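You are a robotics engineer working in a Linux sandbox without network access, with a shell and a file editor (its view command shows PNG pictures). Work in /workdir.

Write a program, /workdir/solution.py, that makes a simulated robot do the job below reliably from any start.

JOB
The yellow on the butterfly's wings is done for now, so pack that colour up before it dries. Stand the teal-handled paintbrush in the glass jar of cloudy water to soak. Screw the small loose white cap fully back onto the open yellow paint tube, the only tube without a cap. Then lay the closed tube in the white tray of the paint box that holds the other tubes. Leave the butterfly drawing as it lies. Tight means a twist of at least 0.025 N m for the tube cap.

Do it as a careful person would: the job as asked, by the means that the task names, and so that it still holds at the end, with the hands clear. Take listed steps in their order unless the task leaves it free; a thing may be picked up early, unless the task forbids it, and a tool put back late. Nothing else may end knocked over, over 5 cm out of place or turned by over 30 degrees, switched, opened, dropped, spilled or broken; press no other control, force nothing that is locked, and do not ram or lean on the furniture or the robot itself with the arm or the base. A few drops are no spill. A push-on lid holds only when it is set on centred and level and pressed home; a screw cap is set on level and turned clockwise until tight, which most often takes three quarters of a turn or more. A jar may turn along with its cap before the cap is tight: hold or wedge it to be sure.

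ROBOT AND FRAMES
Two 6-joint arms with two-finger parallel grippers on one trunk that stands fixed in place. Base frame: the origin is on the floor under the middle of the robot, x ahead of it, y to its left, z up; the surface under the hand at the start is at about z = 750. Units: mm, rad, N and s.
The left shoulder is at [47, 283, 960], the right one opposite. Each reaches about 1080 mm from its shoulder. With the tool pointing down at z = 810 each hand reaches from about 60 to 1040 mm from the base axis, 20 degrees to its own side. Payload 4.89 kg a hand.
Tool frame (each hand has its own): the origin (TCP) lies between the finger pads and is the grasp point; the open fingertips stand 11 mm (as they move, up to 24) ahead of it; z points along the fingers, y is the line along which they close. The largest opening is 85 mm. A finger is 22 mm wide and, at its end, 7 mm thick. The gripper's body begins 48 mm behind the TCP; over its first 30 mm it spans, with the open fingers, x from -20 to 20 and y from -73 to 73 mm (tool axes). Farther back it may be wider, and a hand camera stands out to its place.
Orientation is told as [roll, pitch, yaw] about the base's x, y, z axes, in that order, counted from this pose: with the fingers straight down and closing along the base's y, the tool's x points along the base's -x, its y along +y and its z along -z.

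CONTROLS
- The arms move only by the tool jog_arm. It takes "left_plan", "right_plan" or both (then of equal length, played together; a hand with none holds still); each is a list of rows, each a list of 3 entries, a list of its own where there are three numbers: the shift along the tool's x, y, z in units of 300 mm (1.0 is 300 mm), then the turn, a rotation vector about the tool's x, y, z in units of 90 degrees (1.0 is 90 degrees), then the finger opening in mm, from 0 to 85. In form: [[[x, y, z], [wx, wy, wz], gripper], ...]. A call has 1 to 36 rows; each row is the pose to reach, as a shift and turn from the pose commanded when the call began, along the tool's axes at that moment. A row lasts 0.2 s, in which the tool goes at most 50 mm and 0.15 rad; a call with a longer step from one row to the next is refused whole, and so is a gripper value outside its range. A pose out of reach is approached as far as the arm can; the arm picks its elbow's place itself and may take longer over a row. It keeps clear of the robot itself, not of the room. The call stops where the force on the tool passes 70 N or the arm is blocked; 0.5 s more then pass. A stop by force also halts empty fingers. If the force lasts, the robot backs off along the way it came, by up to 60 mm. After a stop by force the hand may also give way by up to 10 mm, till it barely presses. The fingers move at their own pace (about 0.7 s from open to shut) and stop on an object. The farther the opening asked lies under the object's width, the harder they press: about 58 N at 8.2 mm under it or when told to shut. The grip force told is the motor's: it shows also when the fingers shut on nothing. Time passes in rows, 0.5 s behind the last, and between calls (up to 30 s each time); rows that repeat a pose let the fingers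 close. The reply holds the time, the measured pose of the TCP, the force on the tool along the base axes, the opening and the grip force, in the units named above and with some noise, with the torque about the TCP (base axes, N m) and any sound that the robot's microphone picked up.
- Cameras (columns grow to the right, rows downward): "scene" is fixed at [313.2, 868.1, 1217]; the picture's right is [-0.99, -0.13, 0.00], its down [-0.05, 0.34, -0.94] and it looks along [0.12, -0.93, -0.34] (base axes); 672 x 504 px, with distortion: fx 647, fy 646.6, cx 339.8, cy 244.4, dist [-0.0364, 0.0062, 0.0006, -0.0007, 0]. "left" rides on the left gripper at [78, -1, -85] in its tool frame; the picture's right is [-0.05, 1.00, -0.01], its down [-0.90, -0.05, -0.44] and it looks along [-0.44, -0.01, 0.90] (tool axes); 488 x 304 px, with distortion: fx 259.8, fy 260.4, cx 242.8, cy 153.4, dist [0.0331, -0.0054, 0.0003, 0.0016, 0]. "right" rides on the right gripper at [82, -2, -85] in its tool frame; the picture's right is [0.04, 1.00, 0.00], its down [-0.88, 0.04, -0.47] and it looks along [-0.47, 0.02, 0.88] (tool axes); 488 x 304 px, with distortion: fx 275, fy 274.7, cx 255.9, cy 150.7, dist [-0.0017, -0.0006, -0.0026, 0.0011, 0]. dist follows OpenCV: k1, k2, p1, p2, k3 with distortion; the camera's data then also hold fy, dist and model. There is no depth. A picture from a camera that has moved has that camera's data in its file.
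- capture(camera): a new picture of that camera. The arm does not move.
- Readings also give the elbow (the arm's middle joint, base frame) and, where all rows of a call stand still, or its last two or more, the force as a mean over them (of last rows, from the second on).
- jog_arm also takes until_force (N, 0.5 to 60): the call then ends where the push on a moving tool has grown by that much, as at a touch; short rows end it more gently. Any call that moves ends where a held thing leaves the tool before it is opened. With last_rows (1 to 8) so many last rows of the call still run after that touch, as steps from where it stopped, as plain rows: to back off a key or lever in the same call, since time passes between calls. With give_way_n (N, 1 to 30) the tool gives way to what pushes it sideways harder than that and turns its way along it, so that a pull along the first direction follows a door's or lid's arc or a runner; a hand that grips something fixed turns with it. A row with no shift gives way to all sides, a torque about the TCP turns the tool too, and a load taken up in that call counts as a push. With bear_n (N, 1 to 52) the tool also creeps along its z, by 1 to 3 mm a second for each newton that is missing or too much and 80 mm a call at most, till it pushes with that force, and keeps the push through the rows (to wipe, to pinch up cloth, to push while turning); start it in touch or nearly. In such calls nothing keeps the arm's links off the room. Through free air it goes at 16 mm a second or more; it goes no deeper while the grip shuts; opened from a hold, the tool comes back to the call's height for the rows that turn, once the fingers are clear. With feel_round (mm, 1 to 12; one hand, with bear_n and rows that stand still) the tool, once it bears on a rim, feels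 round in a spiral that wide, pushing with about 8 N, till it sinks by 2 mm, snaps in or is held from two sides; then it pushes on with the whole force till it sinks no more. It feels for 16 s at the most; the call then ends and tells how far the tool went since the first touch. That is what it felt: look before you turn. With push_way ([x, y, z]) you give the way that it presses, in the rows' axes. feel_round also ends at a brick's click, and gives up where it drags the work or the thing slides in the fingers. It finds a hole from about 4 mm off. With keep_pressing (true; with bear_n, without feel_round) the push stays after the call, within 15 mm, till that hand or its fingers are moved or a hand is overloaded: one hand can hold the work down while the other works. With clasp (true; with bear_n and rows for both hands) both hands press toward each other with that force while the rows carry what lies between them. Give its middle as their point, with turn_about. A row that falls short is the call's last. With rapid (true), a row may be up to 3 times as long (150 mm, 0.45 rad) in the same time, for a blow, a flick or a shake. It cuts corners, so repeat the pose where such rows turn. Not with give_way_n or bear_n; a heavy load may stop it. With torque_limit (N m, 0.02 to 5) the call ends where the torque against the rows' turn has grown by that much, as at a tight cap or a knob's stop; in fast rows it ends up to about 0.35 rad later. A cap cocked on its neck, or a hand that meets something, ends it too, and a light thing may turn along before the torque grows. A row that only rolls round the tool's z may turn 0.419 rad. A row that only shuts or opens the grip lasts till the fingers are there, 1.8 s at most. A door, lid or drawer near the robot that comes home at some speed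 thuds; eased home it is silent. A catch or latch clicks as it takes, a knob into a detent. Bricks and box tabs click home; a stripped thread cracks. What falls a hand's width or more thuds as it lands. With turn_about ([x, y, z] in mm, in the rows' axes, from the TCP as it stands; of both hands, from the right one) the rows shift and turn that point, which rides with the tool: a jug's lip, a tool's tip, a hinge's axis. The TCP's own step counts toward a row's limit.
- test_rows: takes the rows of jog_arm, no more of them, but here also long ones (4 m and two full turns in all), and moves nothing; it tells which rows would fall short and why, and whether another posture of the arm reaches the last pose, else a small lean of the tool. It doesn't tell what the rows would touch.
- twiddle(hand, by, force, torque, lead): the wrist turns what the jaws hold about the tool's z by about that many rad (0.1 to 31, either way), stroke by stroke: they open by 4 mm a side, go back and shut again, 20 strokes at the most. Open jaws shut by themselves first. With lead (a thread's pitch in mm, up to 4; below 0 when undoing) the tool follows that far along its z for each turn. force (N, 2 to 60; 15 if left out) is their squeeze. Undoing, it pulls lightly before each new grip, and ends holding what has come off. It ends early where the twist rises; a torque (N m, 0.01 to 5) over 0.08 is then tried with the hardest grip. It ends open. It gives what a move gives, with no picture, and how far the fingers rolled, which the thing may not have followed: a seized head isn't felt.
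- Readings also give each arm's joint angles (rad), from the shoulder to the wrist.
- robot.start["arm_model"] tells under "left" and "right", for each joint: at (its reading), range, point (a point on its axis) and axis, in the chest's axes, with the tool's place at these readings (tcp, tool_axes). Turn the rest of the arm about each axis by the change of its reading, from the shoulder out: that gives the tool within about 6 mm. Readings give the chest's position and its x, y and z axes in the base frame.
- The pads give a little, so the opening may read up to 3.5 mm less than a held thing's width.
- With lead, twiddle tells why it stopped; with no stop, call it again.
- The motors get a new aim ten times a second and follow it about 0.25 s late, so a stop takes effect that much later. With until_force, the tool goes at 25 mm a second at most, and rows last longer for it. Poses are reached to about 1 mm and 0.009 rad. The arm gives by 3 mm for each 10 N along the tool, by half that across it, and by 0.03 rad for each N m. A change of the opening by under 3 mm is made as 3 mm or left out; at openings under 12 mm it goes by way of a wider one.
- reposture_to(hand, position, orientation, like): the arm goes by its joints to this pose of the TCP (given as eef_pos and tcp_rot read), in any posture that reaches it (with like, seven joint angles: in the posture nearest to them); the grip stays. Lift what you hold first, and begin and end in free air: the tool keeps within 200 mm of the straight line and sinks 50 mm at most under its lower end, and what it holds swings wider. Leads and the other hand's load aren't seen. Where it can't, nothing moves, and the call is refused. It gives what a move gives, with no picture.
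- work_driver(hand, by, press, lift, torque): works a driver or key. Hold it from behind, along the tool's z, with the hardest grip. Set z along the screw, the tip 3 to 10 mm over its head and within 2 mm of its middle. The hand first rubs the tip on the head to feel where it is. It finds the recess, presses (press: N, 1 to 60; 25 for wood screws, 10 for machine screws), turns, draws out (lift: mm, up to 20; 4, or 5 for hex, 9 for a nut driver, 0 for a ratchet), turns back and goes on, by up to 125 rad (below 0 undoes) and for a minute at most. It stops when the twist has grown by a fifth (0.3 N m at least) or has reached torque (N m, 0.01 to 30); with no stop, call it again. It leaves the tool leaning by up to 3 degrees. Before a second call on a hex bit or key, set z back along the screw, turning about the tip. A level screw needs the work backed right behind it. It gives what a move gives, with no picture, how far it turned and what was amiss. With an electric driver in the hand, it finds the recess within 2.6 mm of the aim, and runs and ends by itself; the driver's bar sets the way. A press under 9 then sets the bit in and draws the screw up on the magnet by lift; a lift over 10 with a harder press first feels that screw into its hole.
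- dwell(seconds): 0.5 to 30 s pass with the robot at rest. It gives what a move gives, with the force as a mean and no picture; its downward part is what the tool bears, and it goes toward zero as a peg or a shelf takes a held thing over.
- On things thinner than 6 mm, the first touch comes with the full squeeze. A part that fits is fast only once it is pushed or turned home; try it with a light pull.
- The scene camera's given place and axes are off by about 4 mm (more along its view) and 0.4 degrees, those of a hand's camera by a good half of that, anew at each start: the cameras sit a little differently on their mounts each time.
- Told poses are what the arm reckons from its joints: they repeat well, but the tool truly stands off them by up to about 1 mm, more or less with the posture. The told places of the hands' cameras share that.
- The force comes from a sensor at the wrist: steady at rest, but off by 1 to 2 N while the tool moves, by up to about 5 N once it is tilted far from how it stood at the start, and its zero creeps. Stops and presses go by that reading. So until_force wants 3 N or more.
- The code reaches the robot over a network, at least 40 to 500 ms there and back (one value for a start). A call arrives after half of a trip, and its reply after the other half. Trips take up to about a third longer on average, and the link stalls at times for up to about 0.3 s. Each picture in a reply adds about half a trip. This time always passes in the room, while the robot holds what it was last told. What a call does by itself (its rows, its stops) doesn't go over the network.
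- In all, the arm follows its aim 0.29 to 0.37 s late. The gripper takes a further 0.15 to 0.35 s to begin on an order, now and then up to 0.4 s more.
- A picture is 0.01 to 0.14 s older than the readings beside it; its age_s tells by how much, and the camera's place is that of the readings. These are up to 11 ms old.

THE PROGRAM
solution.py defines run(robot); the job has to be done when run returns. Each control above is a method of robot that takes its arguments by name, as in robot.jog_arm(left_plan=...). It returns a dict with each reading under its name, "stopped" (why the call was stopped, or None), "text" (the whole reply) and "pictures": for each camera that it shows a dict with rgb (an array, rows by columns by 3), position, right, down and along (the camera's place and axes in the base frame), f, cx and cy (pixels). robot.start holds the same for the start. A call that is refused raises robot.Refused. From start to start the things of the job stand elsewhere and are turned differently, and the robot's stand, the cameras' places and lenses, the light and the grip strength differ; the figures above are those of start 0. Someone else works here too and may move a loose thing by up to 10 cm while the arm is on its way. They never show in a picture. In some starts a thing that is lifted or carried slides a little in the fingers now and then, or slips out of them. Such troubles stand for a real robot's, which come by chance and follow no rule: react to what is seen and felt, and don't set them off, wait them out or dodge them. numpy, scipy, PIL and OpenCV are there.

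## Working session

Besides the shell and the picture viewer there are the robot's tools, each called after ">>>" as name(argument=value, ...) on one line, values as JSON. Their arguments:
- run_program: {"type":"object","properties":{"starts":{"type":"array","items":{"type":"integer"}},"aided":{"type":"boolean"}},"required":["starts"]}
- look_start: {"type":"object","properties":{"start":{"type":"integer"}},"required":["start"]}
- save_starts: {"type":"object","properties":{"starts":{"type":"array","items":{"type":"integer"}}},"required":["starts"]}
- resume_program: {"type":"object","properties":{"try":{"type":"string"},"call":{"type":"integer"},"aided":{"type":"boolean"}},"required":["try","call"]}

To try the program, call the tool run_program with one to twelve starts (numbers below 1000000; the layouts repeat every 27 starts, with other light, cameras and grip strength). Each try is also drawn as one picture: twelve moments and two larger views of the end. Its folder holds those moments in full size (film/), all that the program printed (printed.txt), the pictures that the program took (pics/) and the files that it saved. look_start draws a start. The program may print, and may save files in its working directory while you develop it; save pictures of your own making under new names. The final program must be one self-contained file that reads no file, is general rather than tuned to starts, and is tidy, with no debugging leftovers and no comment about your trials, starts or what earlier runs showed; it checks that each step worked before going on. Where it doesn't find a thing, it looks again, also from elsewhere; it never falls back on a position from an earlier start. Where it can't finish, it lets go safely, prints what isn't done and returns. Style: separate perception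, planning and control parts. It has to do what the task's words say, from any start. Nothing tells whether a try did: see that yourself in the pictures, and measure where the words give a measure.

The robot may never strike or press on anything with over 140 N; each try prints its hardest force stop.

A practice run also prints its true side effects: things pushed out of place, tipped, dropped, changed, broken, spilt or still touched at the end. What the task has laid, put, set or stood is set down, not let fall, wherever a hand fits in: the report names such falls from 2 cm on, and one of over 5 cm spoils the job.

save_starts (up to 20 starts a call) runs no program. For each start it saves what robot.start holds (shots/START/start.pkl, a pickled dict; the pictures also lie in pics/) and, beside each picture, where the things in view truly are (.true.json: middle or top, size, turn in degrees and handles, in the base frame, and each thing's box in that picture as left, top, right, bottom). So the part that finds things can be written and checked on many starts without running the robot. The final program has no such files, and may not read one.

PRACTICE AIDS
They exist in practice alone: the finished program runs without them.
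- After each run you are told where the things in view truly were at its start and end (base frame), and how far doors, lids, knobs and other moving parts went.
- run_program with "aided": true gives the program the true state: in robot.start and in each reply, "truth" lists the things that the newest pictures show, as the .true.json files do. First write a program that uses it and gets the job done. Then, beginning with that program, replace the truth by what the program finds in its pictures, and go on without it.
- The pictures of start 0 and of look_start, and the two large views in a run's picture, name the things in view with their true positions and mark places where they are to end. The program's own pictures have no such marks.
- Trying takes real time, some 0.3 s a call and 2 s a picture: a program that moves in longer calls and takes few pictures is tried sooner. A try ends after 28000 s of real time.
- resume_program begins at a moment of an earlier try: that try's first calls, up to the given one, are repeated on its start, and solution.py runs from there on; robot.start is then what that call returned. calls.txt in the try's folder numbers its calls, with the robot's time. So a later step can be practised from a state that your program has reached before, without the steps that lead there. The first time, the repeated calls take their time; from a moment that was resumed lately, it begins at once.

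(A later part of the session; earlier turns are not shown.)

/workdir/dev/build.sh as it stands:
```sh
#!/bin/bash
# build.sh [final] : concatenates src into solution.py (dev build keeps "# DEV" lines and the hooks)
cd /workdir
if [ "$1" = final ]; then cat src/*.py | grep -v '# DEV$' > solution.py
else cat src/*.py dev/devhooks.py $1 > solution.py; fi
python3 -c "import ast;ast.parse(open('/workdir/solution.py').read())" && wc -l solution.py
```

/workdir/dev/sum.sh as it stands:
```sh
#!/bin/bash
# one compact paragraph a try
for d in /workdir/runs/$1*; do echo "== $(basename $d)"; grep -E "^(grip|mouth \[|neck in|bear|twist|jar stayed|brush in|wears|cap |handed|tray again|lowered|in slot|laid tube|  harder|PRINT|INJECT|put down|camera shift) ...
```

>>> run_program(starts=[61,60,56,63,64,66])

```text
start 61: the program ran to its end; ended at 469 s after 249 calls; force stops 0; side effects: none; picture: runs/034_start61/film.png
truly, at the start (base frame, mm): teal paintbrush middle [539.0, 216.0, 753.0], turned 178.0 degrees; water jar middle [361.0, 265.0, 796.0], turned -38.0 degrees; lemon yellow paint tube middle [457.0, -29.0, 754.0], turned -97.0 degrees; moulded tube tray middle [833.0, -370.0, 757.0], turned -96.0 degrees; butterfly drawing middle [778.0, -131.0, 750.0], its own corners [[641.0, -11.0, 751.0], [619.0, -220.0, 751.0], [914.0, -251.0, 751.0], [936.0, -42.0, 751.0]], 100% lying open; eraser middle [599.0, 165.0, 755.0], turned -78.0 degrees; colour test sheet middle [703.0, 278.0, 750.0], its own corners [[598.0, 351.0, 751.0], [599.0, 203.0, 751.0], [809.0, 204.0, 751.0], [808.0, 352.0, 751.0]], 100% lying open; paint-stained palette middle [635.0, -376.0, 758.0], turned -135.0 degrees; sketching pencil middle [718.0, 86.0, 753.0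], turned -101.0 degrees; tube cap middle [762.0, -307.0, 759.0], turned 84.0 degrees; tube cap middle [765.0, -290.0, 759.0], turned 84.0 degrees; tube cap middle [760.0, -324.0, 759.0], turned 84.0 degrees; tube cap middle [759.0, -341.0, 759.0], turned 84.0 degrees; tube cap middle [756.0, -358.0, 759.0], turned 84.0 degrees; tube cap middle [465.0, -136.0, 756.0], turned -127.0 degrees; tube cap middle [755.0, -375.0, 759.0], turned 84.0 degrees
truly, at the end (base frame, mm): teal paintbrush middle [354.0, 286.0, 838.0], turned -164.0 degrees; water jar middle [361.0, 265.0, 796.0], turned -38.0 degrees; lemon yellow paint tube middle [881.0, -302.0, 759.0], turned 85.0 degrees; moulded tube tray middle [833.0, -370.0, 757.0], turned -96.0 degrees; butterfly drawing middle [778.0, -131.0, 750.0], its own corners [[641.0, -11.0, 751.0], [619.0, -220.0, 751.0], [914.0, -251.0, 751.0], [936.0, -42.0, 751.0]], 100% lying open; paint-stained palette middle [635.0, -376.0, 758.0], turned -135.0 degrees; eraser middle [599.0, 165.0, 755.0], turned -78.0 degrees; colour test sheet middle [703.0, 278.0, 750.0], its own corners [[598.0, 351.0, 751.0], [599.0, 203.0, 751.0], [809.0, 204.0, 751.0], [808.0, 352.0, 751.0]], 100% lying open; mixing dish middle [687.0, -552.0, 760.0], turned -49.0 degrees; tube cap middle [751.0, -409.0, 759.0], turned 84.0 degrees; tube cap middle [750.0, -426.0, 759.0], turned 84.0 degrees; tube cap middle [753.0, -392.0, 759.0], turned 84.0 degrees; tube cap middle [755.0, -375.0, 759.0], turned 84.0 degrees; tube cap middle [756.0, -358.0, 759.0], turned 84.0 degrees; tube cap middle [759.0, -341.0, 759.0], turned 84.0 degrees; tube cap middle [760.0, -324.0, 759.0], turned 84.0 degrees

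start 60: the program ran to its end; ended at 507 s after 290 calls; force stops 0; side effects: none; picture: runs/034_start60/film.png
truly, at the start (base frame, mm): teal paintbrush middle [506.0, 215.0, 750.0], turned 2.0 degrees; water jar middle [293.0, 386.0, 792.0], turned 1.0 degrees; lemon yellow paint tube middle [455.0, -37.0, 751.0], turned -92.0 degrees; moulded tube tray middle [860.0, -340.0, 753.0], turned -91.0 degrees; butterfly drawing middle [783.0, -108.0, 747.0], its own corners [[635.0, -1.0, 747.0], [633.0, -211.0, 747.0], [930.0, -214.0, 747.0], [932.0, -4.0, 747.0]], 100% lying open; paint-stained palette middle [660.0, -353.0, 755.0], turned -49.0 degrees; tube cap middle [783.0, -301.0, 756.0], turned 89.0 degrees; tube cap middle [784.0, -284.0, 756.0], turned 89.0 degrees; tube cap middle [784.0, -318.0, 756.0], turned 89.0 degrees; tube cap middle [783.0, -335.0, 756.0], turned 89.0 degrees; tube cap middle [785.0, -267.0, 756.0], turned 89.0 degrees; tube cap middle [784.0, -352.0, 756.0], turned 89.0 degrees; tube cap middle [783.0, -370.0, 756.0], turned 89.0 degrees; tube cap middle [782.0, -387.0, 756.0], turned 89.0 degrees; tube cap middle [783.0, -404.0, 756.0], turned 89.0 degrees; orange paint tube middle [819.0, -336.0, 755.0], turned 89.0 degrees
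truly, at the end (base frame, mm): teal paintbrush middle [284.0, 407.0, 835.0], turned 102.0 degrees; water jar middle [293.0, 386.0, 792.0], turned 1.0 degrees; lemon yellow paint tube middle [905.0, -268.0, 755.0], turned 91.0 degrees; moulded tube tray middle [860.0, -340.0, 753.0], turned -91.0 degrees; butterfly drawing middle [783.0, -108.0, 747.0], its own corners [[635.0, -1.0, 747.0], [633.0, -211.0, 747.0], [930.0, -214.0, 747.0], [932.0, -4.0, 747.0]], 100% lying open; paint-stained palette middle [660.0, -353.0, 755.0], turned -49.0 degrees; mixing dish middle [642.0, -525.0, 757.0], turned -101.0 degrees; eraser middle [567.0, 174.0, 752.0], turned -96.0 degrees; colour test sheet middle [670.0, 292.0, 747.0], its own corners [[558.0, 355.0, 747.0], [573.0, 208.0, 747.0], [782.0, 229.0, 747.0], [767.0, 376.0, 747.0]], 100% lying open; tube cap middle [782.0, -387.0, 756.0], turned 89.0 degrees; tube cap middle [783.0, -370.0, 756.0], turned 89.0 degrees; tube cap middle [783.0, -404.0, 756.0], turned 89.0 degrees; tube cap middle [784.0, -353.0, 756.0], turned 89.0 degrees

start 56: the program ran to its end; ended at 570 s after 330 calls; force stops 0; side effects: none; picture: runs/034_start56/film.png
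truly, at the start (base frame, mm): teal paintbrush middle [501.0, 250.0, 754.0], turned -175.0 degrees; water jar middle [365.0, 330.0, 797.0], turned 100.0 degrees; lemon yellow paint tube middle [452.0, -2.0, 756.0], turned -89.0 degrees; moulded tube tray middle [868.0, -293.0, 758.0], turned -89.0 degrees; butterfly drawing middle [783.0, -64.0, 751.0], its own corners [[632.0, 38.0, 752.0], [637.0, -172.0, 752.0], [934.0, -166.0, 752.0], [929.0, 44.0, 752.0]], 100% lying open; eraser middle [543.0, 175.0, 756.0], turned -64.0 degrees; colour test sheet middle [658.0, 332.0, 751.0], its own corners [[544.0, 392.0, 752.0], [564.0, 245.0, 752.0], [772.0, 273.0, 752.0], [752.0, 420.0, 752.0]], 100% lying open; tube cap middle [458.0, -102.0, 757.0], turned -45.0 degrees; paint-stained palette middle [677.0, -315.0, 759.0], turned -63.0 degrees; sketching pencil middle [697.0, 144.0, 754.0], turned -93.0 degrees; tube cap middle [790.0, -240.0, 760.0], turned 91.0 degrees; tube cap middle [791.0, -223.0, 760.0], turned 91.0 degrees
truly, at the end (base frame, mm): teal paintbrush middle [359.0, 352.0, 839.0], turned 169.0 degrees; water jar middle [365.0, 330.0, 797.0], turned 100.0 degrees; lemon yellow paint tube middle [911.0, -219.0, 760.0], turned 92.0 degrees; moulded tube tray middle [868.0, -293.0, 758.0], turned -89.0 degrees; butterfly drawing middle [783.0, -64.0, 751.0], its own corners [[632.0, 38.0, 752.0], [637.0, -172.0, 752.0], [934.0, -166.0, 752.0], [929.0, 44.0, 752.0]], 100% lying open; colour test sheet middle [658.0, 332.0, 751.0], its own corners [[544.0, 392.0, 752.0], [564.0, 245.0, 752.0], [772.0, 273.0, 752.0], [752.0, 420.0, 752.0]], 100% lying open; eraser middle [543.0, 175.0, 756.0], turned -64.0 degrees; paint-stained palette middle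 [677.0, -315.0, 759.0], turned -63.0 degrees; ruler middle [706.0, 512.0, 752.0], turned 29.0 degrees; mixing dish middle [739.0, -507.0, 761.0], turned -120.0 degrees; cotton rag middle [660.0, -631.0, 756.0], its own corners [[576.0, -592.0, 752.0], [580.0, -695.0, 771.0], [723.0, -634.0, 765.0], [738.0, -561.0, 752.0]], 53% lying open

start 63: the program ran to its end; ended at 518 s after 241 calls; force stops 0; side effects: none; picture: runs/034_start63/film.png
truly, at the start (base frame, mm): teal paintbrush middle [521.0, 241.0, 744.0], turned 0.0 degrees; water jar middle [406.0, 258.0, 787.0], turned -24.0 degrees; lemon yellow paint tube middle [463.0, -8.0, 745.0], turned -92.0 degrees; moulded tube tray middle [858.0, -325.0, 748.0], turned -93.0 degrees; butterfly drawing middle [789.0, -91.0, 741.0], its own corners [[646.0, 21.0, 742.0], [636.0, -189.0, 742.0], [933.0, -202.0, 742.0], [942.0, 8.0, 742.0]], 100% lying open; tube cap middle [470.0, -100.0, 747.0], turned -127.0 degrees; eraser middle [592.0, 166.0, 746.0], turned -29.0 degrees; paint-stained palette middle [656.0, -323.0, 749.0], turned -147.0 degrees; colour test sheet middle [690.0, 313.0, 741.0], its own corners [[580.0, 379.0, 742.0], [590.0, 232.0, 742.0], [800.0, 246.0, 742.0], [790.0, 394.0, 742.0]], 100% lying open; tube cap middle [786.0, -250.0, 750.0], turned 87.0 degrees; tube cap middle [784.0, -267.0, 750.0], turned 87.0 degrees; tube cap middle [783.0, -284.0, 750.0], turned 87.0 degrees; sketching pencil middle [717.0, 122.0, 744.0], turned -97.0 degrees; tube cap middle [783.0, -301.0, 750.0], turned 87.0 degrees; tube cap middle [782.0, -318.0, 750.0], turned 87.0 degrees; tube cap middle [782.0, -335.0, 750.0], turned 87.0 degrees
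truly, at the end (base frame, mm): teal paintbrush middle [400.0, 280.0, 828.0], turned 58.0 degrees; water jar middle [406.0, 258.0, 787.0], turned -24.0 degrees; lemon yellow paint tube middle [905.0, -255.0, 751.0], turned 89.0 degrees; moulded tube tray middle [858.0, -325.0, 748.0], turned -93.0 degrees; butterfly drawing middle [789.0, -91.0, 741.0], its own corners [[646.0, 21.0, 742.0], [636.0, -189.0, 742.0], [933.0, -202.0, 742.0], [942.0, 8.0, 742.0]], 100% lying open; paint-stained palette middle [656.0, -323.0, 749.0], turned -147.0 degrees; colour test sheet middle [690.0, 313.0, 741.0], its own corners [[580.0, 379.0, 742.0], [590.0, 232.0, 742.0], [800.0, 246.0, 742.0], [790.0, 394.0, 742.0]], 100% lying open; eraser middle [592.0, 166.0, 746.0], turned -29.0 degrees; ruler middle [689.0, 472.0, 742.0], turned 3.0 degrees; mixing dish middle [729.0, -505.0, 751.0], turned -47.0 degrees; cotton rag middle [629.0, -649.0, 746.0], its own corners [[548.0, -604.0, 741.0], [545.0, -708.0, 761.0], [692.0, -656.0, 755.0], [711.0, -584.0, 742.0]], 53% lying open; tube cap middle [779.0, -387.0, 750.0], turned 87.0 degrees; tube cap middle [779.0, -370.0, 750.0], turned 87.0 degrees; tube cap middle [780.0, -352.0, 750.0], turned 87.0 degrees

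start 64: the program ran to its end; ended at 424 s after 237 calls; force stops 0; side effects: none; picture: runs/034_start64/film.png
truly, at the start (base frame, mm): teal paintbrush middle [495.0, 285.0, 756.0], turned 4.0 degrees; water jar middle [382.0, 350.0, 799.0], turned 48.0 degrees; lemon yellow paint tube middle [462.0, 32.0, 757.0], turned -89.0 degrees; moulded tube tray middle [883.0, -249.0, 760.0], turned -88.0 degrees; butterfly drawing middle [794.0, -21.0, 753.0], its own corners [[641.0, 77.0, 754.0], [650.0, -133.0, 754.0], [947.0, -120.0, 754.0], [938.0, 90.0, 754.0]], 100% lying open; tube cap middle [467.0, -62.0, 759.0], turned -122.0 degrees; eraser middle [582.0, 243.0, 758.0], turned -49.0 degrees; paint-stained palette middle [686.0, -271.0, 761.0], turned -45.0 degrees; colour test sheet middle [660.0, 372.0, 753.0], its own corners [[545.0, 429.0, 754.0], [568.0, 283.0, 754.0], [775.0, 315.0, 754.0], [753.0, 461.0, 754.0]], 100% lying open; tube cap middle [805.0, -180.0, 762.0], turned 92.0 degrees; tube cap middle [804.0, -198.0, 762.0], turned 92.0 degrees; sketching pencil middle [703.0, 184.0, 756.0], turned -92.0 degrees; tube cap middle [805.0, -215.0, 762.0], turned 92.0 degrees; tube cap middle [806.0, -232.0, 762.0], turned 92.0 degrees; tube cap middle [806.0, -249.0, 762.0], turned 92.0 degrees; tube cap middle [808.0, -266.0, 762.0], turned 92.0 degrees
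truly, at the end (base frame, mm): teal paintbrush middle [376.0, 372.0, 841.0], turned 23.0 degrees; water jar middle [382.0, 350.0, 799.0], turned 48.0 degrees; lemon yellow paint tube middle [922.0, -176.0, 764.0], turned 95.0 degrees; moulded tube tray middle [883.0, -249.0, 760.0], turned -88.0 degrees; butterfly drawing middle [794.0, -21.0, 753.0], its own corners [[641.0, 77.0, 754.0], [650.0, -133.0, 754.0], [947.0, -120.0, 754.0], [938.0, 90.0, 754.0]], 100% lying open; eraser middle [582.0, 243.0, 758.0], turned -49.0 degrees; colour test sheet middle [660.0, 372.0, 753.0], its own corners [[545.0, 429.0, 754.0], [568.0, 283.0, 754.0], [775.0, 315.0, 754.0], [753.0, 461.0, 754.0]], 100% lying open; ruler middle [624.0, 558.0, 754.0], turned 19.0 degrees; paint-stained palette middle [686.0, -271.0, 761.0], turned -45.0 degrees; mixing dish middle [752.0, -462.0, 763.0], turned -95.0 degrees; cotton rag middle [683.0, -592.0, 758.0], its own corners [[598.0, -554.0, 753.0], [604.0, -657.0, 773.0], [746.0, -593.0, 767.0], [759.0, -520.0, 754.0]], 53% lying open; sketching pencil middle [703.0, 184.0, 756.0], turned -92.0 degrees

start 66: the program ran to its end; ended at 457 s after 241 calls; force stops 0; side effects: none; picture: runs/034_start66/film.png
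truly, at the start (base frame, mm): teal paintbrush middle [542.0, 236.0, 763.0], turned 0.0 degrees; water jar middle [400.0, 233.0, 806.0], turned 31.0 degrees; lemon yellow paint tube middle [492.0, -12.0, 765.0], turned -90.0 degrees; moulded tube tray middle [891.0, -325.0, 767.0], turned -92.0 degrees; butterfly drawing middle [818.0, -91.0, 760.0], its own corners [[673.0, 18.0, 761.0], [667.0, -191.0, 761.0], [964.0, -200.0, 761.0], [970.0, 9.0, 761.0]], 100% lying open; tube cap middle [506.0, -117.0, 766.0], turned -89.0 degrees; eraser middle [703.0, 182.0, 765.0], turned -63.0 degrees; paint-stained palette middle [695.0, -322.0, 768.0], turned -89.0 degrees; sketching pencil middle [743.0, 121.0, 763.0], turned -96.0 degrees; colour test sheet middle [713.0, 311.0, 760.0], its own corners [[603.0, 376.0, 761.0], [615.0, 228.0, 761.0], [824.0, 246.0, 761.0], [812.0, 393.0, 761.0]], 100% lying open; tube cap middle [818.0, -250.0, 769.0], turned 88.0 degrees; tube cap middle [816.0, -267.0, 769.0], turned 88.0 degrees; tube cap middle [815.0, -285.0, 769.0], turned 88.0 degrees; tube cap middle [815.0, -302.0, 769.0], turned 88.0 degrees; tube cap middle [814.0, -319.0, 769.0], turned 88.0 degrees
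truly, at the end (base frame, mm): teal paintbrush middle [393.0, 254.0, 847.0], turned 22.0 degrees; water jar middle [400.0, 233.0, 806.0], turned 31.0 degrees; lemon yellow paint tube middle [935.0, -254.0, 769.0], turned 88.0 degrees; moulded tube tray middle [891.0, -325.0, 767.0], turned -92.0 degrees; butterfly drawing middle [818.0, -91.0, 760.0], its own corners [[673.0, 18.0, 761.0], [667.0, -191.0, 761.0], [964.0, -200.0, 761.0], [970.0, 9.0, 761.0]], 100% lying open; paint-stained palette middle [695.0, -322.0, 768.0], turned -89.0 degrees; colour test sheet middle [713.0, 311.0, 760.0], its own corners [[603.0, 376.0, 761.0], [615.0, 228.0, 761.0], [824.0, 246.0, 761.0], [812.0, 393.0, 761.0]], 100% lying open; ruler middle [735.0, 503.0, 761.0], turned 19.0 degrees; mixing dish middle [741.0, -506.0, 770.0], turned -47.0 degrees; eraser middle [703.0, 182.0, 765.0], turned -63.0 degrees
```

```bash
cd /workdir && dev/sum.sh 034 | tail -60
```

```text
== 034_start56
brush 6.8/19.9;cap upright s=0.00;tube 15.6/5.3;cap 10.5/37.2;m[0.36, 0.06, -0.32];n[-19.43, 0.07, 16.88];b0.5;b0.9;b1.1;m[0.31, 0.07, -0.01];n[-19.14, 1.1, 16.83];b2.8;b3.5;b3.5;harder 2.70 10.90 50.20;harder 11.00 14.30 15.80;harder 7.70 13.60 34.00;T-0.028@4.00;T0.033@4.05;T0.053@4.11;T0.055@4.16;T0.103@4.21;put down [436.6, -1.6, 25.77] [-0.3, 0.2, -0.6];tube 15.3/5.3;lowered [0.77, -0.39, -0.25] 15.30 5.70 [-0.4, -0.4, -0.1] 0.00;laid tube s=0.85;in slot 2.90 0.35 -0.04;
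== 034_start60
brush 6.8/35.1;cap upright s=0.00;tube 15.6/5.5;cap 10.0/20.8;m[0.08, 0.0, 0.05];n[-18.31, -0.67, 15.38];b3.8;b4.4;b4.6;harder 2.70 10.80 28.20;harder 10.55 14.80 14.10;harder 7.25 13.70 20.40;T0.052@3.53;T0.042@3.58;T0.027@3.63;T0.018@3.68;T0.039@3.73;T0.058@3.78;T0.082@3.83;put down [437.5, -35.7, 24.27] [1.2, 0.1, 1.2];tube 15.1/4.9;lowered [0.16, 1.11, -0.35] 15.10 5.30 [0.9, -0.3, 0.1] 0.00;laid tube s=0.82;in slot 2.25 0.36 0.01;
== 034_start61
brush 6.9/49.7;cap upright s=0.00;tube 15.5/8.1;cap 10.6/27.1;m[0.25, -0.09, -0.82];n[-18.16, 0.66, 17.74];b3.5;b3.7;b3.9;harder 2.70 10.90 28.00;harder 11.90 14.90 15.20;harder 8.60 13.90 30.30;T-0.027@3.61;T0.020@3.66;T0.040@3.71;T0.030@3.76;T0.062@3.81;put down [443.0, -28.1, 24.67] [0.0, 0.4, 0.0];tube 15.2/8.6;lowered [-0.1, -0.28, -0.15] 15.20 7.80 [0.3, 0.3, 0.1] 0.00;laid tube s=0.78;in slot 0.50 0.63 -0.03;
== 034_start63
brush 6.8/28.3;cap upright s=0.00;tube 16.0/5.5;cap 10.4/30.6;m[-0.75, 0.02, 0.2];n[-19.81, 2.13, 18.36];b3.9;b4.4;b4.9;harder 11.45 14.80 22.30;T0.076@3.57;put down [448.3, -7.7, 26.17] [0.0, -0.1, 1.5];tube 15.6/4.7;lowered [-1.26, 0.06, 0.05] 15.60 4.90 [0.3, -0.5, 0.5] 0.00;laid tube s=0.83;in slot 2.07 1.14 0.04;
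== 034_start64
brush 6.8/88.4;cap upright s=0.00;tube 16.0/5.9;cap 10.5/49.5;m[-0.17, 0.02, -0.1];n[-19.35, 0.75, 15.96];b2.5;b2.8;b2.6;harder 11.45 14.80 27.80;T0.050@3.64;T0.117@3.69;put down [446.1, 32.2, 23.97] [0.7, 0.1, 0.6];tube 16.0/5.7;lowered [-0.12, 0.82, -0.45] 16.00 5.40 [0.6, 0.2, -0.4] 0.00;laid tube s=0.86;in slot 0.49 1.51 0.01;
== 034_start66
brush 6.5/95.7;cap upright s=0.00;tube 16.0/5.0;cap 10.5/52.8;m[-0.1, 0.13, -0.26];n[-19.15, -0.69, 16.08];b3.2;b3.3;b3.2;harder 11.45 14.30 28.60;T0.001@3.63;T0.094@3.68;put down [475.6, -12.0, 23.77] [0.1, 0.4, -0.1];tube 16.0/6.0;lowered [-0.49, -0.45, -0.55] 16.00 5.60 [-0.2, -0.1, -0.6] 0.00;laid tube s=0.82;in slot 3.61 0.95 -0.02;
```

```bash
cd /workdir && dev/build.sh final; wc -l solution.py; awk 'length>120' solution.py; grep -nE "log\(|DEV|trace\(|state\(|open\(|pickle|truth" solution.py; python -m pyflakes solution.py 2>&1 | head
```

```text
1716 solution.py
1716 solution.py
124:        red, green, blue = np.moveaxis(np.log(blur(self.rgb, 0.6) + 12), 2, 0)
185:    old, new = (np.log(blur(rgb, 0.8) + 12) for rgb in (before.sample(before.rgb, points), after.rgb))
678:        darkness = -np.log(view.rgb.mean(axis=2) + 12)
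python3.13: No module named pyflakes
```

```bash
cd /workdir && sed -n 1,520p solution.py
```

```text
"""Packs up the yellow paint: brush into the water jar, cap onto the tube, tube into its tray.

The left hand moves the brush and turns the cap; the right hand holds the tube and lays it away.
Lengths are in mm, angles in rad, forces in N, all in the base frame unless said otherwise.
"""
from contextlib import suppress
from copy import copy
from dataclasses import dataclass, replace
from itertools import product

import cv2
import numpy as np
from scipy.optimize import least_squares, minimize
from scipy.spatial.transform import Rotation

# ======================================================================================
# Geometry
# ======================================================================================

X, Y, Z = np.eye(3)
DOWN = np.diag([-1.0, 1.0, -1.0])


def unit(v):
    return np.asarray(v, float) / np.linalg.norm(v)


def turn(axis, angle):
    return Rotation.from_rotvec(unit(axis) * angle).as_matrix()


def rotvec(matrix):
    return Rotation.from_matrix(matrix).as_rotvec()


def heading(angle):
    return np.array([np.cos(angle), np.sin(angle), 0.0])


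def azimuth(v):
    return float(np.arctan2(v[1], v[0]))


def wrap(angle):
    return (angle + np.pi) % (2 * np.pi) - np.pi


def at_height(point, z):
    return np.array([point[0], point[1], z], float)


def level_distance(a, b):
    return float(np.hypot(a[0] - b[0], a[1] - b[1]))


def tool_axes(yaw, lean=0.0):
    """Fingers down with the camera behind them as seen along yaw, then leant ahead by lean."""
    return turn(Z, yaw) @ turn(Y, -lean) @ DOWN


def circle(count):
    angles = np.linspace(0, 2 * np.pi, count, endpoint=False)
    return np.c_[np.cos(angles), np.sin(angles), np.zeros(count)]


# ======================================================================================
# Perception
# ======================================================================================

FINGER_HALF_WIDTH = 11.0


def fingertip_reach(opening):
    """How far the fingertips stand ahead of the TCP."""
    return float(np.interp(opening, [0, 14, 30, 50, 70, 85], [24, 24, 23.1, 20.5, 16, 10.8]))


def box_corners(xs, ys, zs):
    return np.array([[x, y, z] for x in xs for y in ys for z in zs], float)


def finger_boxes(opening):
    """Boxes in the tool frame that enclose both fingers."""
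    tip, pad = fingertip_reach(opening), opening / 2
    boxes = []
    for side in (-1, 1):
        boxes.append(box_corners((-13, 14), (side * (pad - 2), side * (pad + 11)), (tip - 40, tip + 3)))
        boxes.append(box_corners((-16, 16), (side * pad, side * (pad + 23)), (tip - 50, tip - 14)))
        boxes.append(box_corners((-22, 22), (side * pad, side * (pad + 50)), (tip - 80, tip - 38)))
    return boxes


def blur(layer, sigma):
    return cv2.GaussianBlur(layer, (0, 0), sigma)


def ramp(values, low, high):
    return np.clip((values - low) / (high - low), 0, 1).astype(np.float32)


def read_pixels(layer, pixels):
    pixels = np.asarray(pixels, np.float32)
    grid = pixels.reshape(-1, pixels.shape[-2] if pixels.ndim > 1 else 1, 2)
    values = cv2.remap(layer, grid, None, cv2.INTER_LINEAR)
    return values.reshape(pixels.shape[:-1] + layer.shape[2:])


class View:
    """One picture with its camera model, and its colours told relative to the wooden table's."""

    def __init__(self, picture, hidden=(), shift=0.0):
        self.rgb = np.asarray(picture["rgb"], np.float32)
        self.position = np.asarray(picture["position"], float) + shift
        self.axes = np.array([picture["right"], picture["down"], picture["along"]], float)
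        self.focal = np.array([picture["f"], picture.get("fy", picture["f"])], float)
        self.middle = np.array([picture["cx"], picture["cy"]], float)
        self.dist = np.asarray(picture.get("dist", np.zeros(5)), float)

        self.clear = np.zeros(self.rgb.shape[:2], np.float32)
        self.clear[1:-1, 1:-1] = 1
        for corners in hidden:
            self.hide(corners)

        red, green, blue = np.moveaxis(np.log(blur(self.rgb, 0.6) + 12), 2, 0)
        cool, greenish, light = blue - red, green - red, (red + green + blue) / 3
        lit = (self.clear > 0) & (light > np.median(light) - 0.6)
        wood = lit & (np.abs(cool - np.percentile(cool[lit], 25)) < 0.1)
        self.cool = cool - np.median(cool[wood])
        self.greenish = greenish - np.median(greenish[wood])
        self.light = light - np.median(light[wood])
        self.grey = ramp(self.cool, 0.08, 0.22)
        self.yellow = ramp(self.greenish - self.cool, 0.2, 0.5) * ramp(self.greenish, -0.12, -0.02)
        self.teal = ramp(self.greenish, 0.22, 0.42) * ramp(self.cool, 0.25, 0.45)

    def hide(self, corners):
        """Leaves a convex body, and what lies behind it, out of all searches."""
        cv2.fillConvexPoly(self.clear, cv2.convexHull(self.project(corners).round().astype(np.int32)), 0)

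    def carried(self, old, new):
        """This view as if its camera had gone along with a thing from one pose to another."""
        view, spin = copy(self), turn(Z, new.yaw - old.yaw)
        view.position, view.axes = new.place(old.local(self.position)), self.axes @ spin.T
        return view

    def project(self, points, shift=0.0):
        local = (np.asarray(points, float) - self.position - shift) @ self.axes.T
        x, y = np.moveaxis(np.clip(local[..., :2] / np.maximum(local[..., 2:], 1.0), -4, 4), -1, 0)
        k1, k2, p1, p2, k3 = self.dist
        r2 = np.minimum(x * x + y * y, 2.5)
        gain = 1 + r2 * (k1 + r2 * (k2 + r2 * k3))
        bent = np.stack([x * gain + 2 * p1 * x * y + p2 * (r2 + 2 * x * x),
                         y * gain + 2 * p2 * x * y + p1 * (r2 + 2 * y * y)], -1)
        return bent * self.focal + self.middle

    def rays(self, pixels):
        matrix = np.array([[self.focal[0], 0, self.middle[0]], [0, self.focal[1], self.middle[1]], [0, 0, 1]])
        flat = cv2.undistortPoints(np.asarray(pixels, float).reshape(-1, 1, 2), matrix, self.dist)[:, 0]
        return np.c_[flat, np.ones(len(flat))] @ self.axes

    def on_plane(self, pixels, point, normal=Z):
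        rays = self.rays(pixels)
        return self.position + rays * ((point - self.position) @ normal / (rays @ normal))[:, None]

    def sample(self, layer, points):
        return read_pixels(layer, self.project(points))

    def pixels_per_mm(self, point):
        return self.focal[0] / ((point - self.position) @ self.axes[2])


def likeness(view, points, other_view, other_points):
    """The correlation of the colours that two views show at corresponding points."""
    seen = view.sample(view.clear, points) * other_view.sample(other_view.clear, other_points) > 0.99
    if seen.sum() < 100:
        return 0.0
    first, second = view.sample(view.rgb, points[seen]), other_view.sample(other_view.rgb, other_points[seen])
    first, second = first - first.mean(axis=0), second - second.mean(axis=0)
    return float((first * second).sum() / max(np.linalg.norm(first) * np.linalg.norm(second), 1.0))


def novelty(before, after, level):
    """Marks where a view differs from an earlier one that was taken from about the same place."""
    rows, columns = np.indices(after.clear.shape)
    points = after.on_plane(np.c_[columns.ravel(), rows.ravel()], level * Z).reshape(*rows.shape, 3)
    old, new = (np.log(blur(rgb, 0.8) + 12) for rgb in (before.sample(before.rgb, points), after.rgb))
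    change = np.abs(new - old - np.median(new - old, axis=(0, 1))).max(axis=2)
    edges = cv2.morphologyEx(old, cv2.MORPH_GRADIENT, np.ones((3, 3), np.uint8)).max(axis=2)
    return ramp(change - 0.3 * edges, 0.02, 0.07) * (before.sample(before.clear, points) > 0.99)


def level_grid(centre, half, step):
    """Points of a level square; rows run along x, columns along y."""
    offsets = np.arange(-half, half + step / 2, step)
    return centre + offsets[:, None, None] * X + offsets[None, :, None] * Y


@dataclass
class Pose:
    """Where a thing lies on the table, and how well its pattern matched there."""
    point: np.ndarray
    yaw: float = 0.0
    score: float = 0.0

    def place(self, points):
        return self.point + np.asarray(points, float) @ turn(Z, self.yaw).T

    def local(self, points):
        return (points - self.point) @ turn(Z, self.yaw)


def patch(xs, ys, z, step=2.0):
    return np.array([[x, y, z] for x in np.arange(xs[0], xs[1] + 0.01, step)
                     for y in np.arange(ys[0], ys[1] + 0.01, step)], float)


def rings(radii, z, count=24):
    return np.vstack([circle(count) * radius + z * Z for radius in radii])


def pattern_score(view, pattern, pose):
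    """A pattern is a list of (layer, points, weight): the weighted sum of the layers' means."""
    total = 0.0
    for layer, points, weight in pattern:
        pixels = view.project(pose.place(points))
        clear = read_pixels(view.clear, pixels)
        total += weight * (read_pixels(layer, pixels) * clear).sum() / max(clear.sum(), 0.5 * len(points))
    return float(total)


def stamp(points, step):
    cells = np.round(points[:, :2] / step).astype(int)
    reach = np.abs(cells).max()
    kernel = np.zeros((2 * reach + 1, 2 * reach + 1), np.float32)
    np.add.at(kernel, tuple((cells + reach).T), 1 / len(points))
    return kernel


def spread(flat, points, step):
    """The mean of a level map over the points, for every place of their origin."""
    return cv2.filter2D(flat, -1, stamp(points, step), borderType=cv2.BORDER_CONSTANT)


def peak(scores):
    return np.unravel_index(scores.argmax(), scores.shape)


def search_pattern(view, pattern, centre, half, step, yaws=(0.0,)):
    """The best pose of a pattern within a square of the table."""
    grid = level_grid(centre, half, step)
    maps = [view.sample(layer * view.clear, grid + points[:, 2].mean() * Z) for layer, points, _ in pattern]
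    best, best_yaw = np.full(grid.shape[:2], -np.inf), np.zeros(grid.shape[:2])
    for yaw in yaws:
        scores = sum(weight * spread(flat, points @ turn(Z, yaw).T, step)
                     for flat, (_, points, weight) in zip(maps, pattern))
        best_yaw[scores > best] = yaw
        best = np.maximum(best, scores)
    return Pose(grid[peak(best)], best_yaw[peak(best)])


def refine_pose(score, pose, shift=2.0, swing=0.0):
    """Climbs from a pose to the nearest maximum of score(pose)."""
    scales = np.array([shift, shift, swing] if swing else [shift, shift])

    def moved(change):
        change = change * scales
        return Pose(pose.point + [change[0], change[1], 0], pose.yaw + (change[2] if swing else 0))

    simplex = np.vstack([np.zeros(len(scales)), np.eye(len(scales))])
    fit = minimize(lambda change: -score(moved(change)), simplex[0], method="Nelder-Mead",
                   options={"initial_simplex": simplex, "xatol": 0.02, "fatol": 1e-4, "maxfev": 200})
    best = moved(fit.x)
    return Pose(best.point, best.yaw, -fit.fun)


def refine_pattern(view, pattern, pose, shift=2.0, swing=0.0):
    return refine_pose(lambda trial: pattern_score(view, pattern, trial), pose, shift, swing)


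def bareness(view, points):
    """The share of the points at which the bare table shows."""
    bare = view.clear * (1 - view.grey) * (1 - view.yellow) * ramp(view.light, -1.0, -0.7)
    return float((view.sample(bare, points) > 0.6).mean())


# ---- Brush: its pose is the middle of the teal handle, with yaw toward the blunt end ----

BRUSH_RADIUS = 3.5
BRUSH_TEAL_LENGTH = 121
BRUSH_TIP = -102
BRUSH_END = 98


def find_brush(view, centre, half):
    table = centre[2]
    teal = view.teal * view.clear
    blobs = cv2.morphologyEx((teal > 0.3).astype(np.uint8), cv2.MORPH_CLOSE, np.ones((7, 7), np.uint8))
    count, labels, stats, _ = cv2.connectedComponentsWithStats(blobs)
    best = None
    for label in range(1, count):
        if stats[label, cv2.CC_STAT_AREA] < 30:
            continue
        rows, columns = np.nonzero(labels == label)
        points = view.on_plane(np.c_[columns, rows], (table + BRUSH_RADIUS) * Z)
        weights = teal[rows, columns] + 1e-3
        middle = np.average(points, axis=0, weights=weights)
        variances, directions = np.linalg.eigh(np.cov(points[:, :2].T, aweights=weights))
        if variances[0] > 4.0 ** 2 or np.abs(middle - centre).max() > half:
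            continue
        along = np.r_[directions[:, 1], 0]
        steps = np.arange(-130.0, 130.0)
        covered = steps[view.sample(teal, middle + steps[:, None] * along) > 0.4]
        if len(covered) < 0.5 * BRUSH_TEAL_LENGTH or abs(np.ptp(covered) / BRUSH_TEAL_LENGTH - 1) > 0.18:
            continue
        middle = middle + along * (covered[0] + covered[-1]) / 2
        beyond = (np.ptp(covered) / 2 + np.arange(4.0, 26.0))[:, None] * along
        ahead, behind = (view.sample(view.light, middle + side * beyond).mean() for side in (1, -1))
        found = Pose(at_height(middle, table), azimuth(along if ahead < behind else -along), abs(ahead - behind))
        if best is None or found.score > best.score:
            best = found
    return best


# ---- Jar ----

JAR_RADIUS = 37
JAR_HEIGHT = 92
JAR_FLOOR = 6
# The lip, the thread and the shoulder as (radius, height).
JAR_RIDGES = [(32, 90), (33, 82), (33, 73)]


def dark_lines(view):
    return ramp(cv2.morphologyEx(view.light, cv2.MORPH_BLACKHAT, np.ones((7, 7), np.uint8)), 0.05, 0.25)


def find_jar(view, centre, half):
    """Looks for the dark lines of the glass rim all round a patch of cloudy water."""
    step = 2.0
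    grid = level_grid(centre, half, step)
    lines = view.sample(dark_lines(view) * view.clear, grid + (JAR_HEIGHT - 6) * Z)
    lines = cv2.dilate(lines, np.ones((3, 3), np.uint8))
    arcs = np.sort([spread(lines, arc, step) for arc in np.split(circle(72) * 31, 12)], axis=0)
    cloudy = ramp(view.greenish, 0.01, 0.06) * (1 - ramp(view.cool, 0.15, 0.25)) * view.clear
    water = spread(view.sample(cloudy, grid + JAR_HEIGHT / 2 * Z), rings((6, 12, 18, 24), 0), step)
    busy = spread(lines, rings((4, 9, 14), 0), step)
    scores = arcs[:8].mean(axis=0) * (0.25 + 0.75 * water) * (1 - busy)
    if scores.max() < 0.22:
        return None
    neck = [(blur(dark_lines(view), 0.7), rings([radius], height, 72), 1.0) for radius, height in JAR_RIDGES]
    return refine_pattern(view, neck, search_pattern(view, neck, grid[peak(scores)], 48, 1.0), 1.0)


def jar_stayed(before, after, jar):
    """Whether two pictures of the fixed camera show the same where the jar's water is."""
    across = heading(azimuth(jar - before.position) + np.pi / 2)
    points = jar + patch((-JAR_RADIUS - 12, JAR_RADIUS + 12), (-20, 60), 0) @ [across, Z, X]
    return likeness(before, points, after, points) > 0.8


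def find_standing_brush(views, jar):
    """Both ends of a line that stands on the jar's floor, passes its mouth and shows teal in all views."""
    feet, mouths = np.broadcast_arrays(rings((0, 16, 32), JAR_FLOOR, 16)[:, None],
                                       rings((8, 16, 22, 28), JAR_HEIGHT, 72))
    ways = (mouths - feet) / np.linalg.norm(mouths - feet, axis=2, keepdims=True)
    points = jar + feet[:, :, None] + ways[:, :, None] * np.arange(95.0, 156.0, 6)[:, None]
    teal = np.min([view.sample(cv2.dilate(view.teal * view.clear, None, iterations=2), points).mean(axis=2)
                   for view in views], axis=0)
    best = peak(teal)
    return jar + feet[best] + np.outer([0, BRUSH_END - BRUSH_TIP], ways[best]) if teal[best] > 0.7 else None


# ---- Tube: its pose is its middle, with yaw toward the neck ----

TUBE_TAIL, TUBE_SHOULDER, TUBE_NECK = -35.0, 29.5, 35.0
TUBE_RADIUS = 7.3
TUBE_LABEL = 10.5
# Cross-sections as (place along the axis, half width, half thickness).
TUBE_BODY = [(TUBE_TAIL, 9.8, 1.5), (-14, 9.6, 1.5), (5, 8.0, 5.0), (18, 7.2, 7.0), (28, 7.2, 7.2)]
TUBE_STUB = [(TUBE_SHOULDER, 3.2, 3.2), (TUBE_NECK, 2.8, 2.8)]
TUBE_CAP = [(TUBE_SHOULDER, 5.5, 5.5), (40.5, 4.6, 4.6)]


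@dataclass
class TubePose(Pose):
    """Roll is zero when the tail lies flat."""
    roll: float = 0.0
    capped: bool = False


def tube_slope(roll):
    """The rise of the lying tube's axis from tail to shoulder."""
    _, half_width, half_thickness = TUBE_BODY[0]
    tail_height = np.hypot(half_width * np.sin(roll), half_thickness * np.cos(roll))
    return (TUBE_RADIUS - tail_height) / (TUBE_SHOULDER - TUBE_TAIL)


def tube_axis_point(along, roll):
    return np.array([along, 0.0, TUBE_RADIUS + tube_slope(roll) * (along - TUBE_SHOULDER)])


def tube_outline(layer, roll, capped, camera):
    """The pattern of the tube's outline as it shows from a point: a band inside it, less a band outside."""
    grid = level_grid(TUBE_RADIUS * Z, 60, 0.4)
    shadows = []
    for along, *halves in TUBE_BODY + (TUBE_CAP if capped else TUBE_STUB):
        ring = tube_axis_point(along, roll) + (circle(16)[:, :2] * halves) @ [Y, Z] @ turn(X, roll).T
        flat = ring + (camera - ring) * (TUBE_RADIUS - ring[:, 2:]) / (camera[2] - ring[:, 2:])
        shadows.append(np.round((flat - grid[0, 0])[:, 1::-1] / 0.4).astype(np.int32))
    mask = np.zeros(grid.shape[:2], np.uint8)
    for pair in zip(shadows, shadows[1:]):
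        cv2.fillConvexPoly(mask, cv2.convexHull(np.vstack(pair)), 1)
    bands = [np.abs(0.4 * cv2.distanceTransform(side, cv2.DIST_L2, 5) - 1.3) < 0.75 for side in (mask, 1 - mask)]
    return [(layer, grid[band][::3], sign) for band, sign in zip(bands, (1.0, -1.0))]


def find_tube(view, centre, half):
    def with_label(layer):
        return cv2.morphologyEx(np.maximum(layer, view.yellow), cv2.MORPH_CLOSE, np.ones((3, 3), np.uint8))

    solid = with_label(view.grey) - 0.5
    around = np.vstack([patch((-42, 48), (y, y + 3), 5, 3) for y in (-17, 14)]
                       + [patch((x, x + 4), (-8, 8), 5) for x in (-46, 48)])
    shape = [(solid, np.vstack([patch((-32, 0), (-1, 1), 6), patch((4, 26), (-4, 4), 7)]), 1.0), (solid, around, -1.0)]
    label = [(view.yellow, patch((-2, 24), (-4, 4), 11), 0.3), (view.yellow, patch((-28, -6), (-4, 4), 5), -0.5)]
    rough = search_pattern(view, shape + label, centre, half, 2.5, np.radians(np.arange(0, 360, 10)))
    rough = refine_pattern(view, shape + label, rough, 2.0, 0.06)
    if rough.score < 0.8:
        return None

    cooler = view.cool - np.median(view.sample(view.cool, rough.place(around)))
    tint = np.percentile(view.sample(cooler, rough.place(patch((-30, 28), (-3, 3), 7))), 85)
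    bare, fits = ramp(cooler / max(tint, 0.1), 0.25, 0.65), []
    solid = with_label(bare)
    both_ways = rough, Pose(rough.place(-3 * X), rough.yaw + np.pi)
    for guess, roll, capped in product(both_ways, np.radians([0, 30, -30, 60, -60, 90]), (False, True)):
        outline = tube_outline(solid, roll, capped, guess.local(view.position))
        fits.append((refine_pattern(view, outline + label, guess, 2.0, 0.04), roll))
    best, roll = max(fits, key=lambda fit: fit[0].score - (0.06 if fit[1] else 0))
    beyond_neck = pattern_score(view, [(bare, patch((TUBE_NECK + 1, TUBE_NECK + 4), (-3, 3), 10, 1), 1.0)], best)
    if best.score < np.interp(view.pixels_per_mm(best.point), [0.7, 1.4], [0.4, 0.6]):
        return None
    return TubePose(best.point, best.yaw, best.score, roll, beyond_neck > 0.5)


# ---- Tray: its pose is the middle of its two rows of tubes, with yaw toward their tails ----

SLOT_PITCH = 17.0
SLOTS = np.array([[x, y, 0.0] for x in (-41.3, 41.3) for y in SLOT_PITCH * np.arange(-4, 5)])
TRAY_TOP = 17.0


def slot_points(points):
    return (SLOTS[:, None] + points[None]).reshape(-1, 3)


def printed(view):
    """Marks what is neither white nor light grey."""
    white = (view.grey > 0.9) & (view.clear > 0) & (view.light > -0.3)
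    if white.sum() < 50:
        return np.ones_like(view.grey)
    tint = np.hypot(view.cool - np.median(view.cool[white]), view.greenish - np.median(view.greenish[white]))
    return np.maximum(ramp(tint, 0.15, 0.45), ramp(-view.light, 0.7, 1.1))


def find_tray(view, centre, half):
    colour = printed(view)
    label = -TUBE_LABEL
    bands = [(colour, slot_points(patch((label - 9, label + 9), (-4.5, 4.5), 14, 3)), 1.0),
             (colour, slot_points(patch((16, 31), (-6, 6), 12, 3)), -0.5),
             (colour, slot_points(patch((-41, -29), (-6, 6), 14, 3)), -0.5),
             (view.grey, np.vstack([patch((-86, -80), (-84, 78), 14, 6), patch((54, 84), (-84, 78), 14, 6)]), 0.5),
             (view.grey, np.vstack([patch((-112, -100), (-84, 78), 14, 6), patch((100, 112), (-84, 78), 14, 6)]), -0.3)]
    flanks = np.vstack([patch((label - 11, label + 15), (y, y), 12.5) for y in (-8.5, 8.5)])
    ends = np.vstack([patch((x - 1, x + 1), (-3, 3), 14) for x in (label - 16, label + 16)])
    labels = [(colour, slot_points(patch((label - 13, label + 13), (-4, 4), 13.5)), 1.0),
              (colour, slot_points(flanks), -0.7),
              (colour, slot_points(ends), -0.3)]
    rough = search_pattern(view, bands, centre, half, 3.0, np.radians(np.arange(0, 360, 6)))
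    rough = refine_pattern(view, bands, rough, 3.0, 0.03)
    if rough.score < 0.75:
        return None
    nearby = product(range(-8, 9, 2), np.radians(range(-8, 9)))
    near = max((Pose(rough.place(aside * Y), rough.yaw + swing) for aside, swing in nearby),
               key=lambda pose: pattern_score(view, labels, pose))
    fits = [refine_pattern(view, labels, Pose(near.place(slots * SLOT_PITCH * Y), near.yaw), 1.5, 0.015)
            for slots in (-1, 0, 1)]
    return max(fits, key=lambda pose: pose.score + pattern_score(view, bands + tray_sides(view), pose))


def tray_sides(view):
    inside = np.vstack([patch((-80, 80), (y, y + 4), 15, 4) for y in (-82, 78)])
    outside = np.vstack([patch((-80, 80), (y, y + 4), 15, 4) for y in (-101, 97)])
    return [(view.grey, inside, 0.5), (view.grey, outside, -0.5)]


def find_empty_slot(view, tray):
    """The slot that shows neither a label nor lettering, as the pose of a tube's tail direction."""
    colour, lettering = printed(view), dark_lines(view)
    contents = [(colour, patch((-20, 0), (-4, 4), 13), 1.0), (lettering, patch((-18, 22), (-3, 3), 12, 1), 1.5)]
    slots = [Pose(tray.place(slot), tray.yaw) for slot in SLOTS]
    slots = [slot for slot in slots if view.sample(view.clear, slot.place(contents[1][1])).mean() > 0.9]
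    for slot in slots:
        slot.score = pattern_score(view, contents, slot)
    emptiest = min(slots, key=lambda slot: slot.score, default=None)
    return emptiest if emptiest is not None and emptiest.score < 0.35 else None


def find_tray_again(before, after, tray):
    """Where a later view shows the tray that an earlier one showed at that pose."""
    points = patch((-92, 92), (-92, 92), TRAY_TOP - 4)

    def score(pose):
        return likeness(before, tray.place(points), after, pose.place(points))

    best = refine_pose(score, tray, 2.0, 0.02)
    if best.score < 0.7:
        best = refine_pose(score, find_tray(after, tray.point, 150) or tray, 2.0, 0.02)
    return best if best.score > 0.6 else None
```

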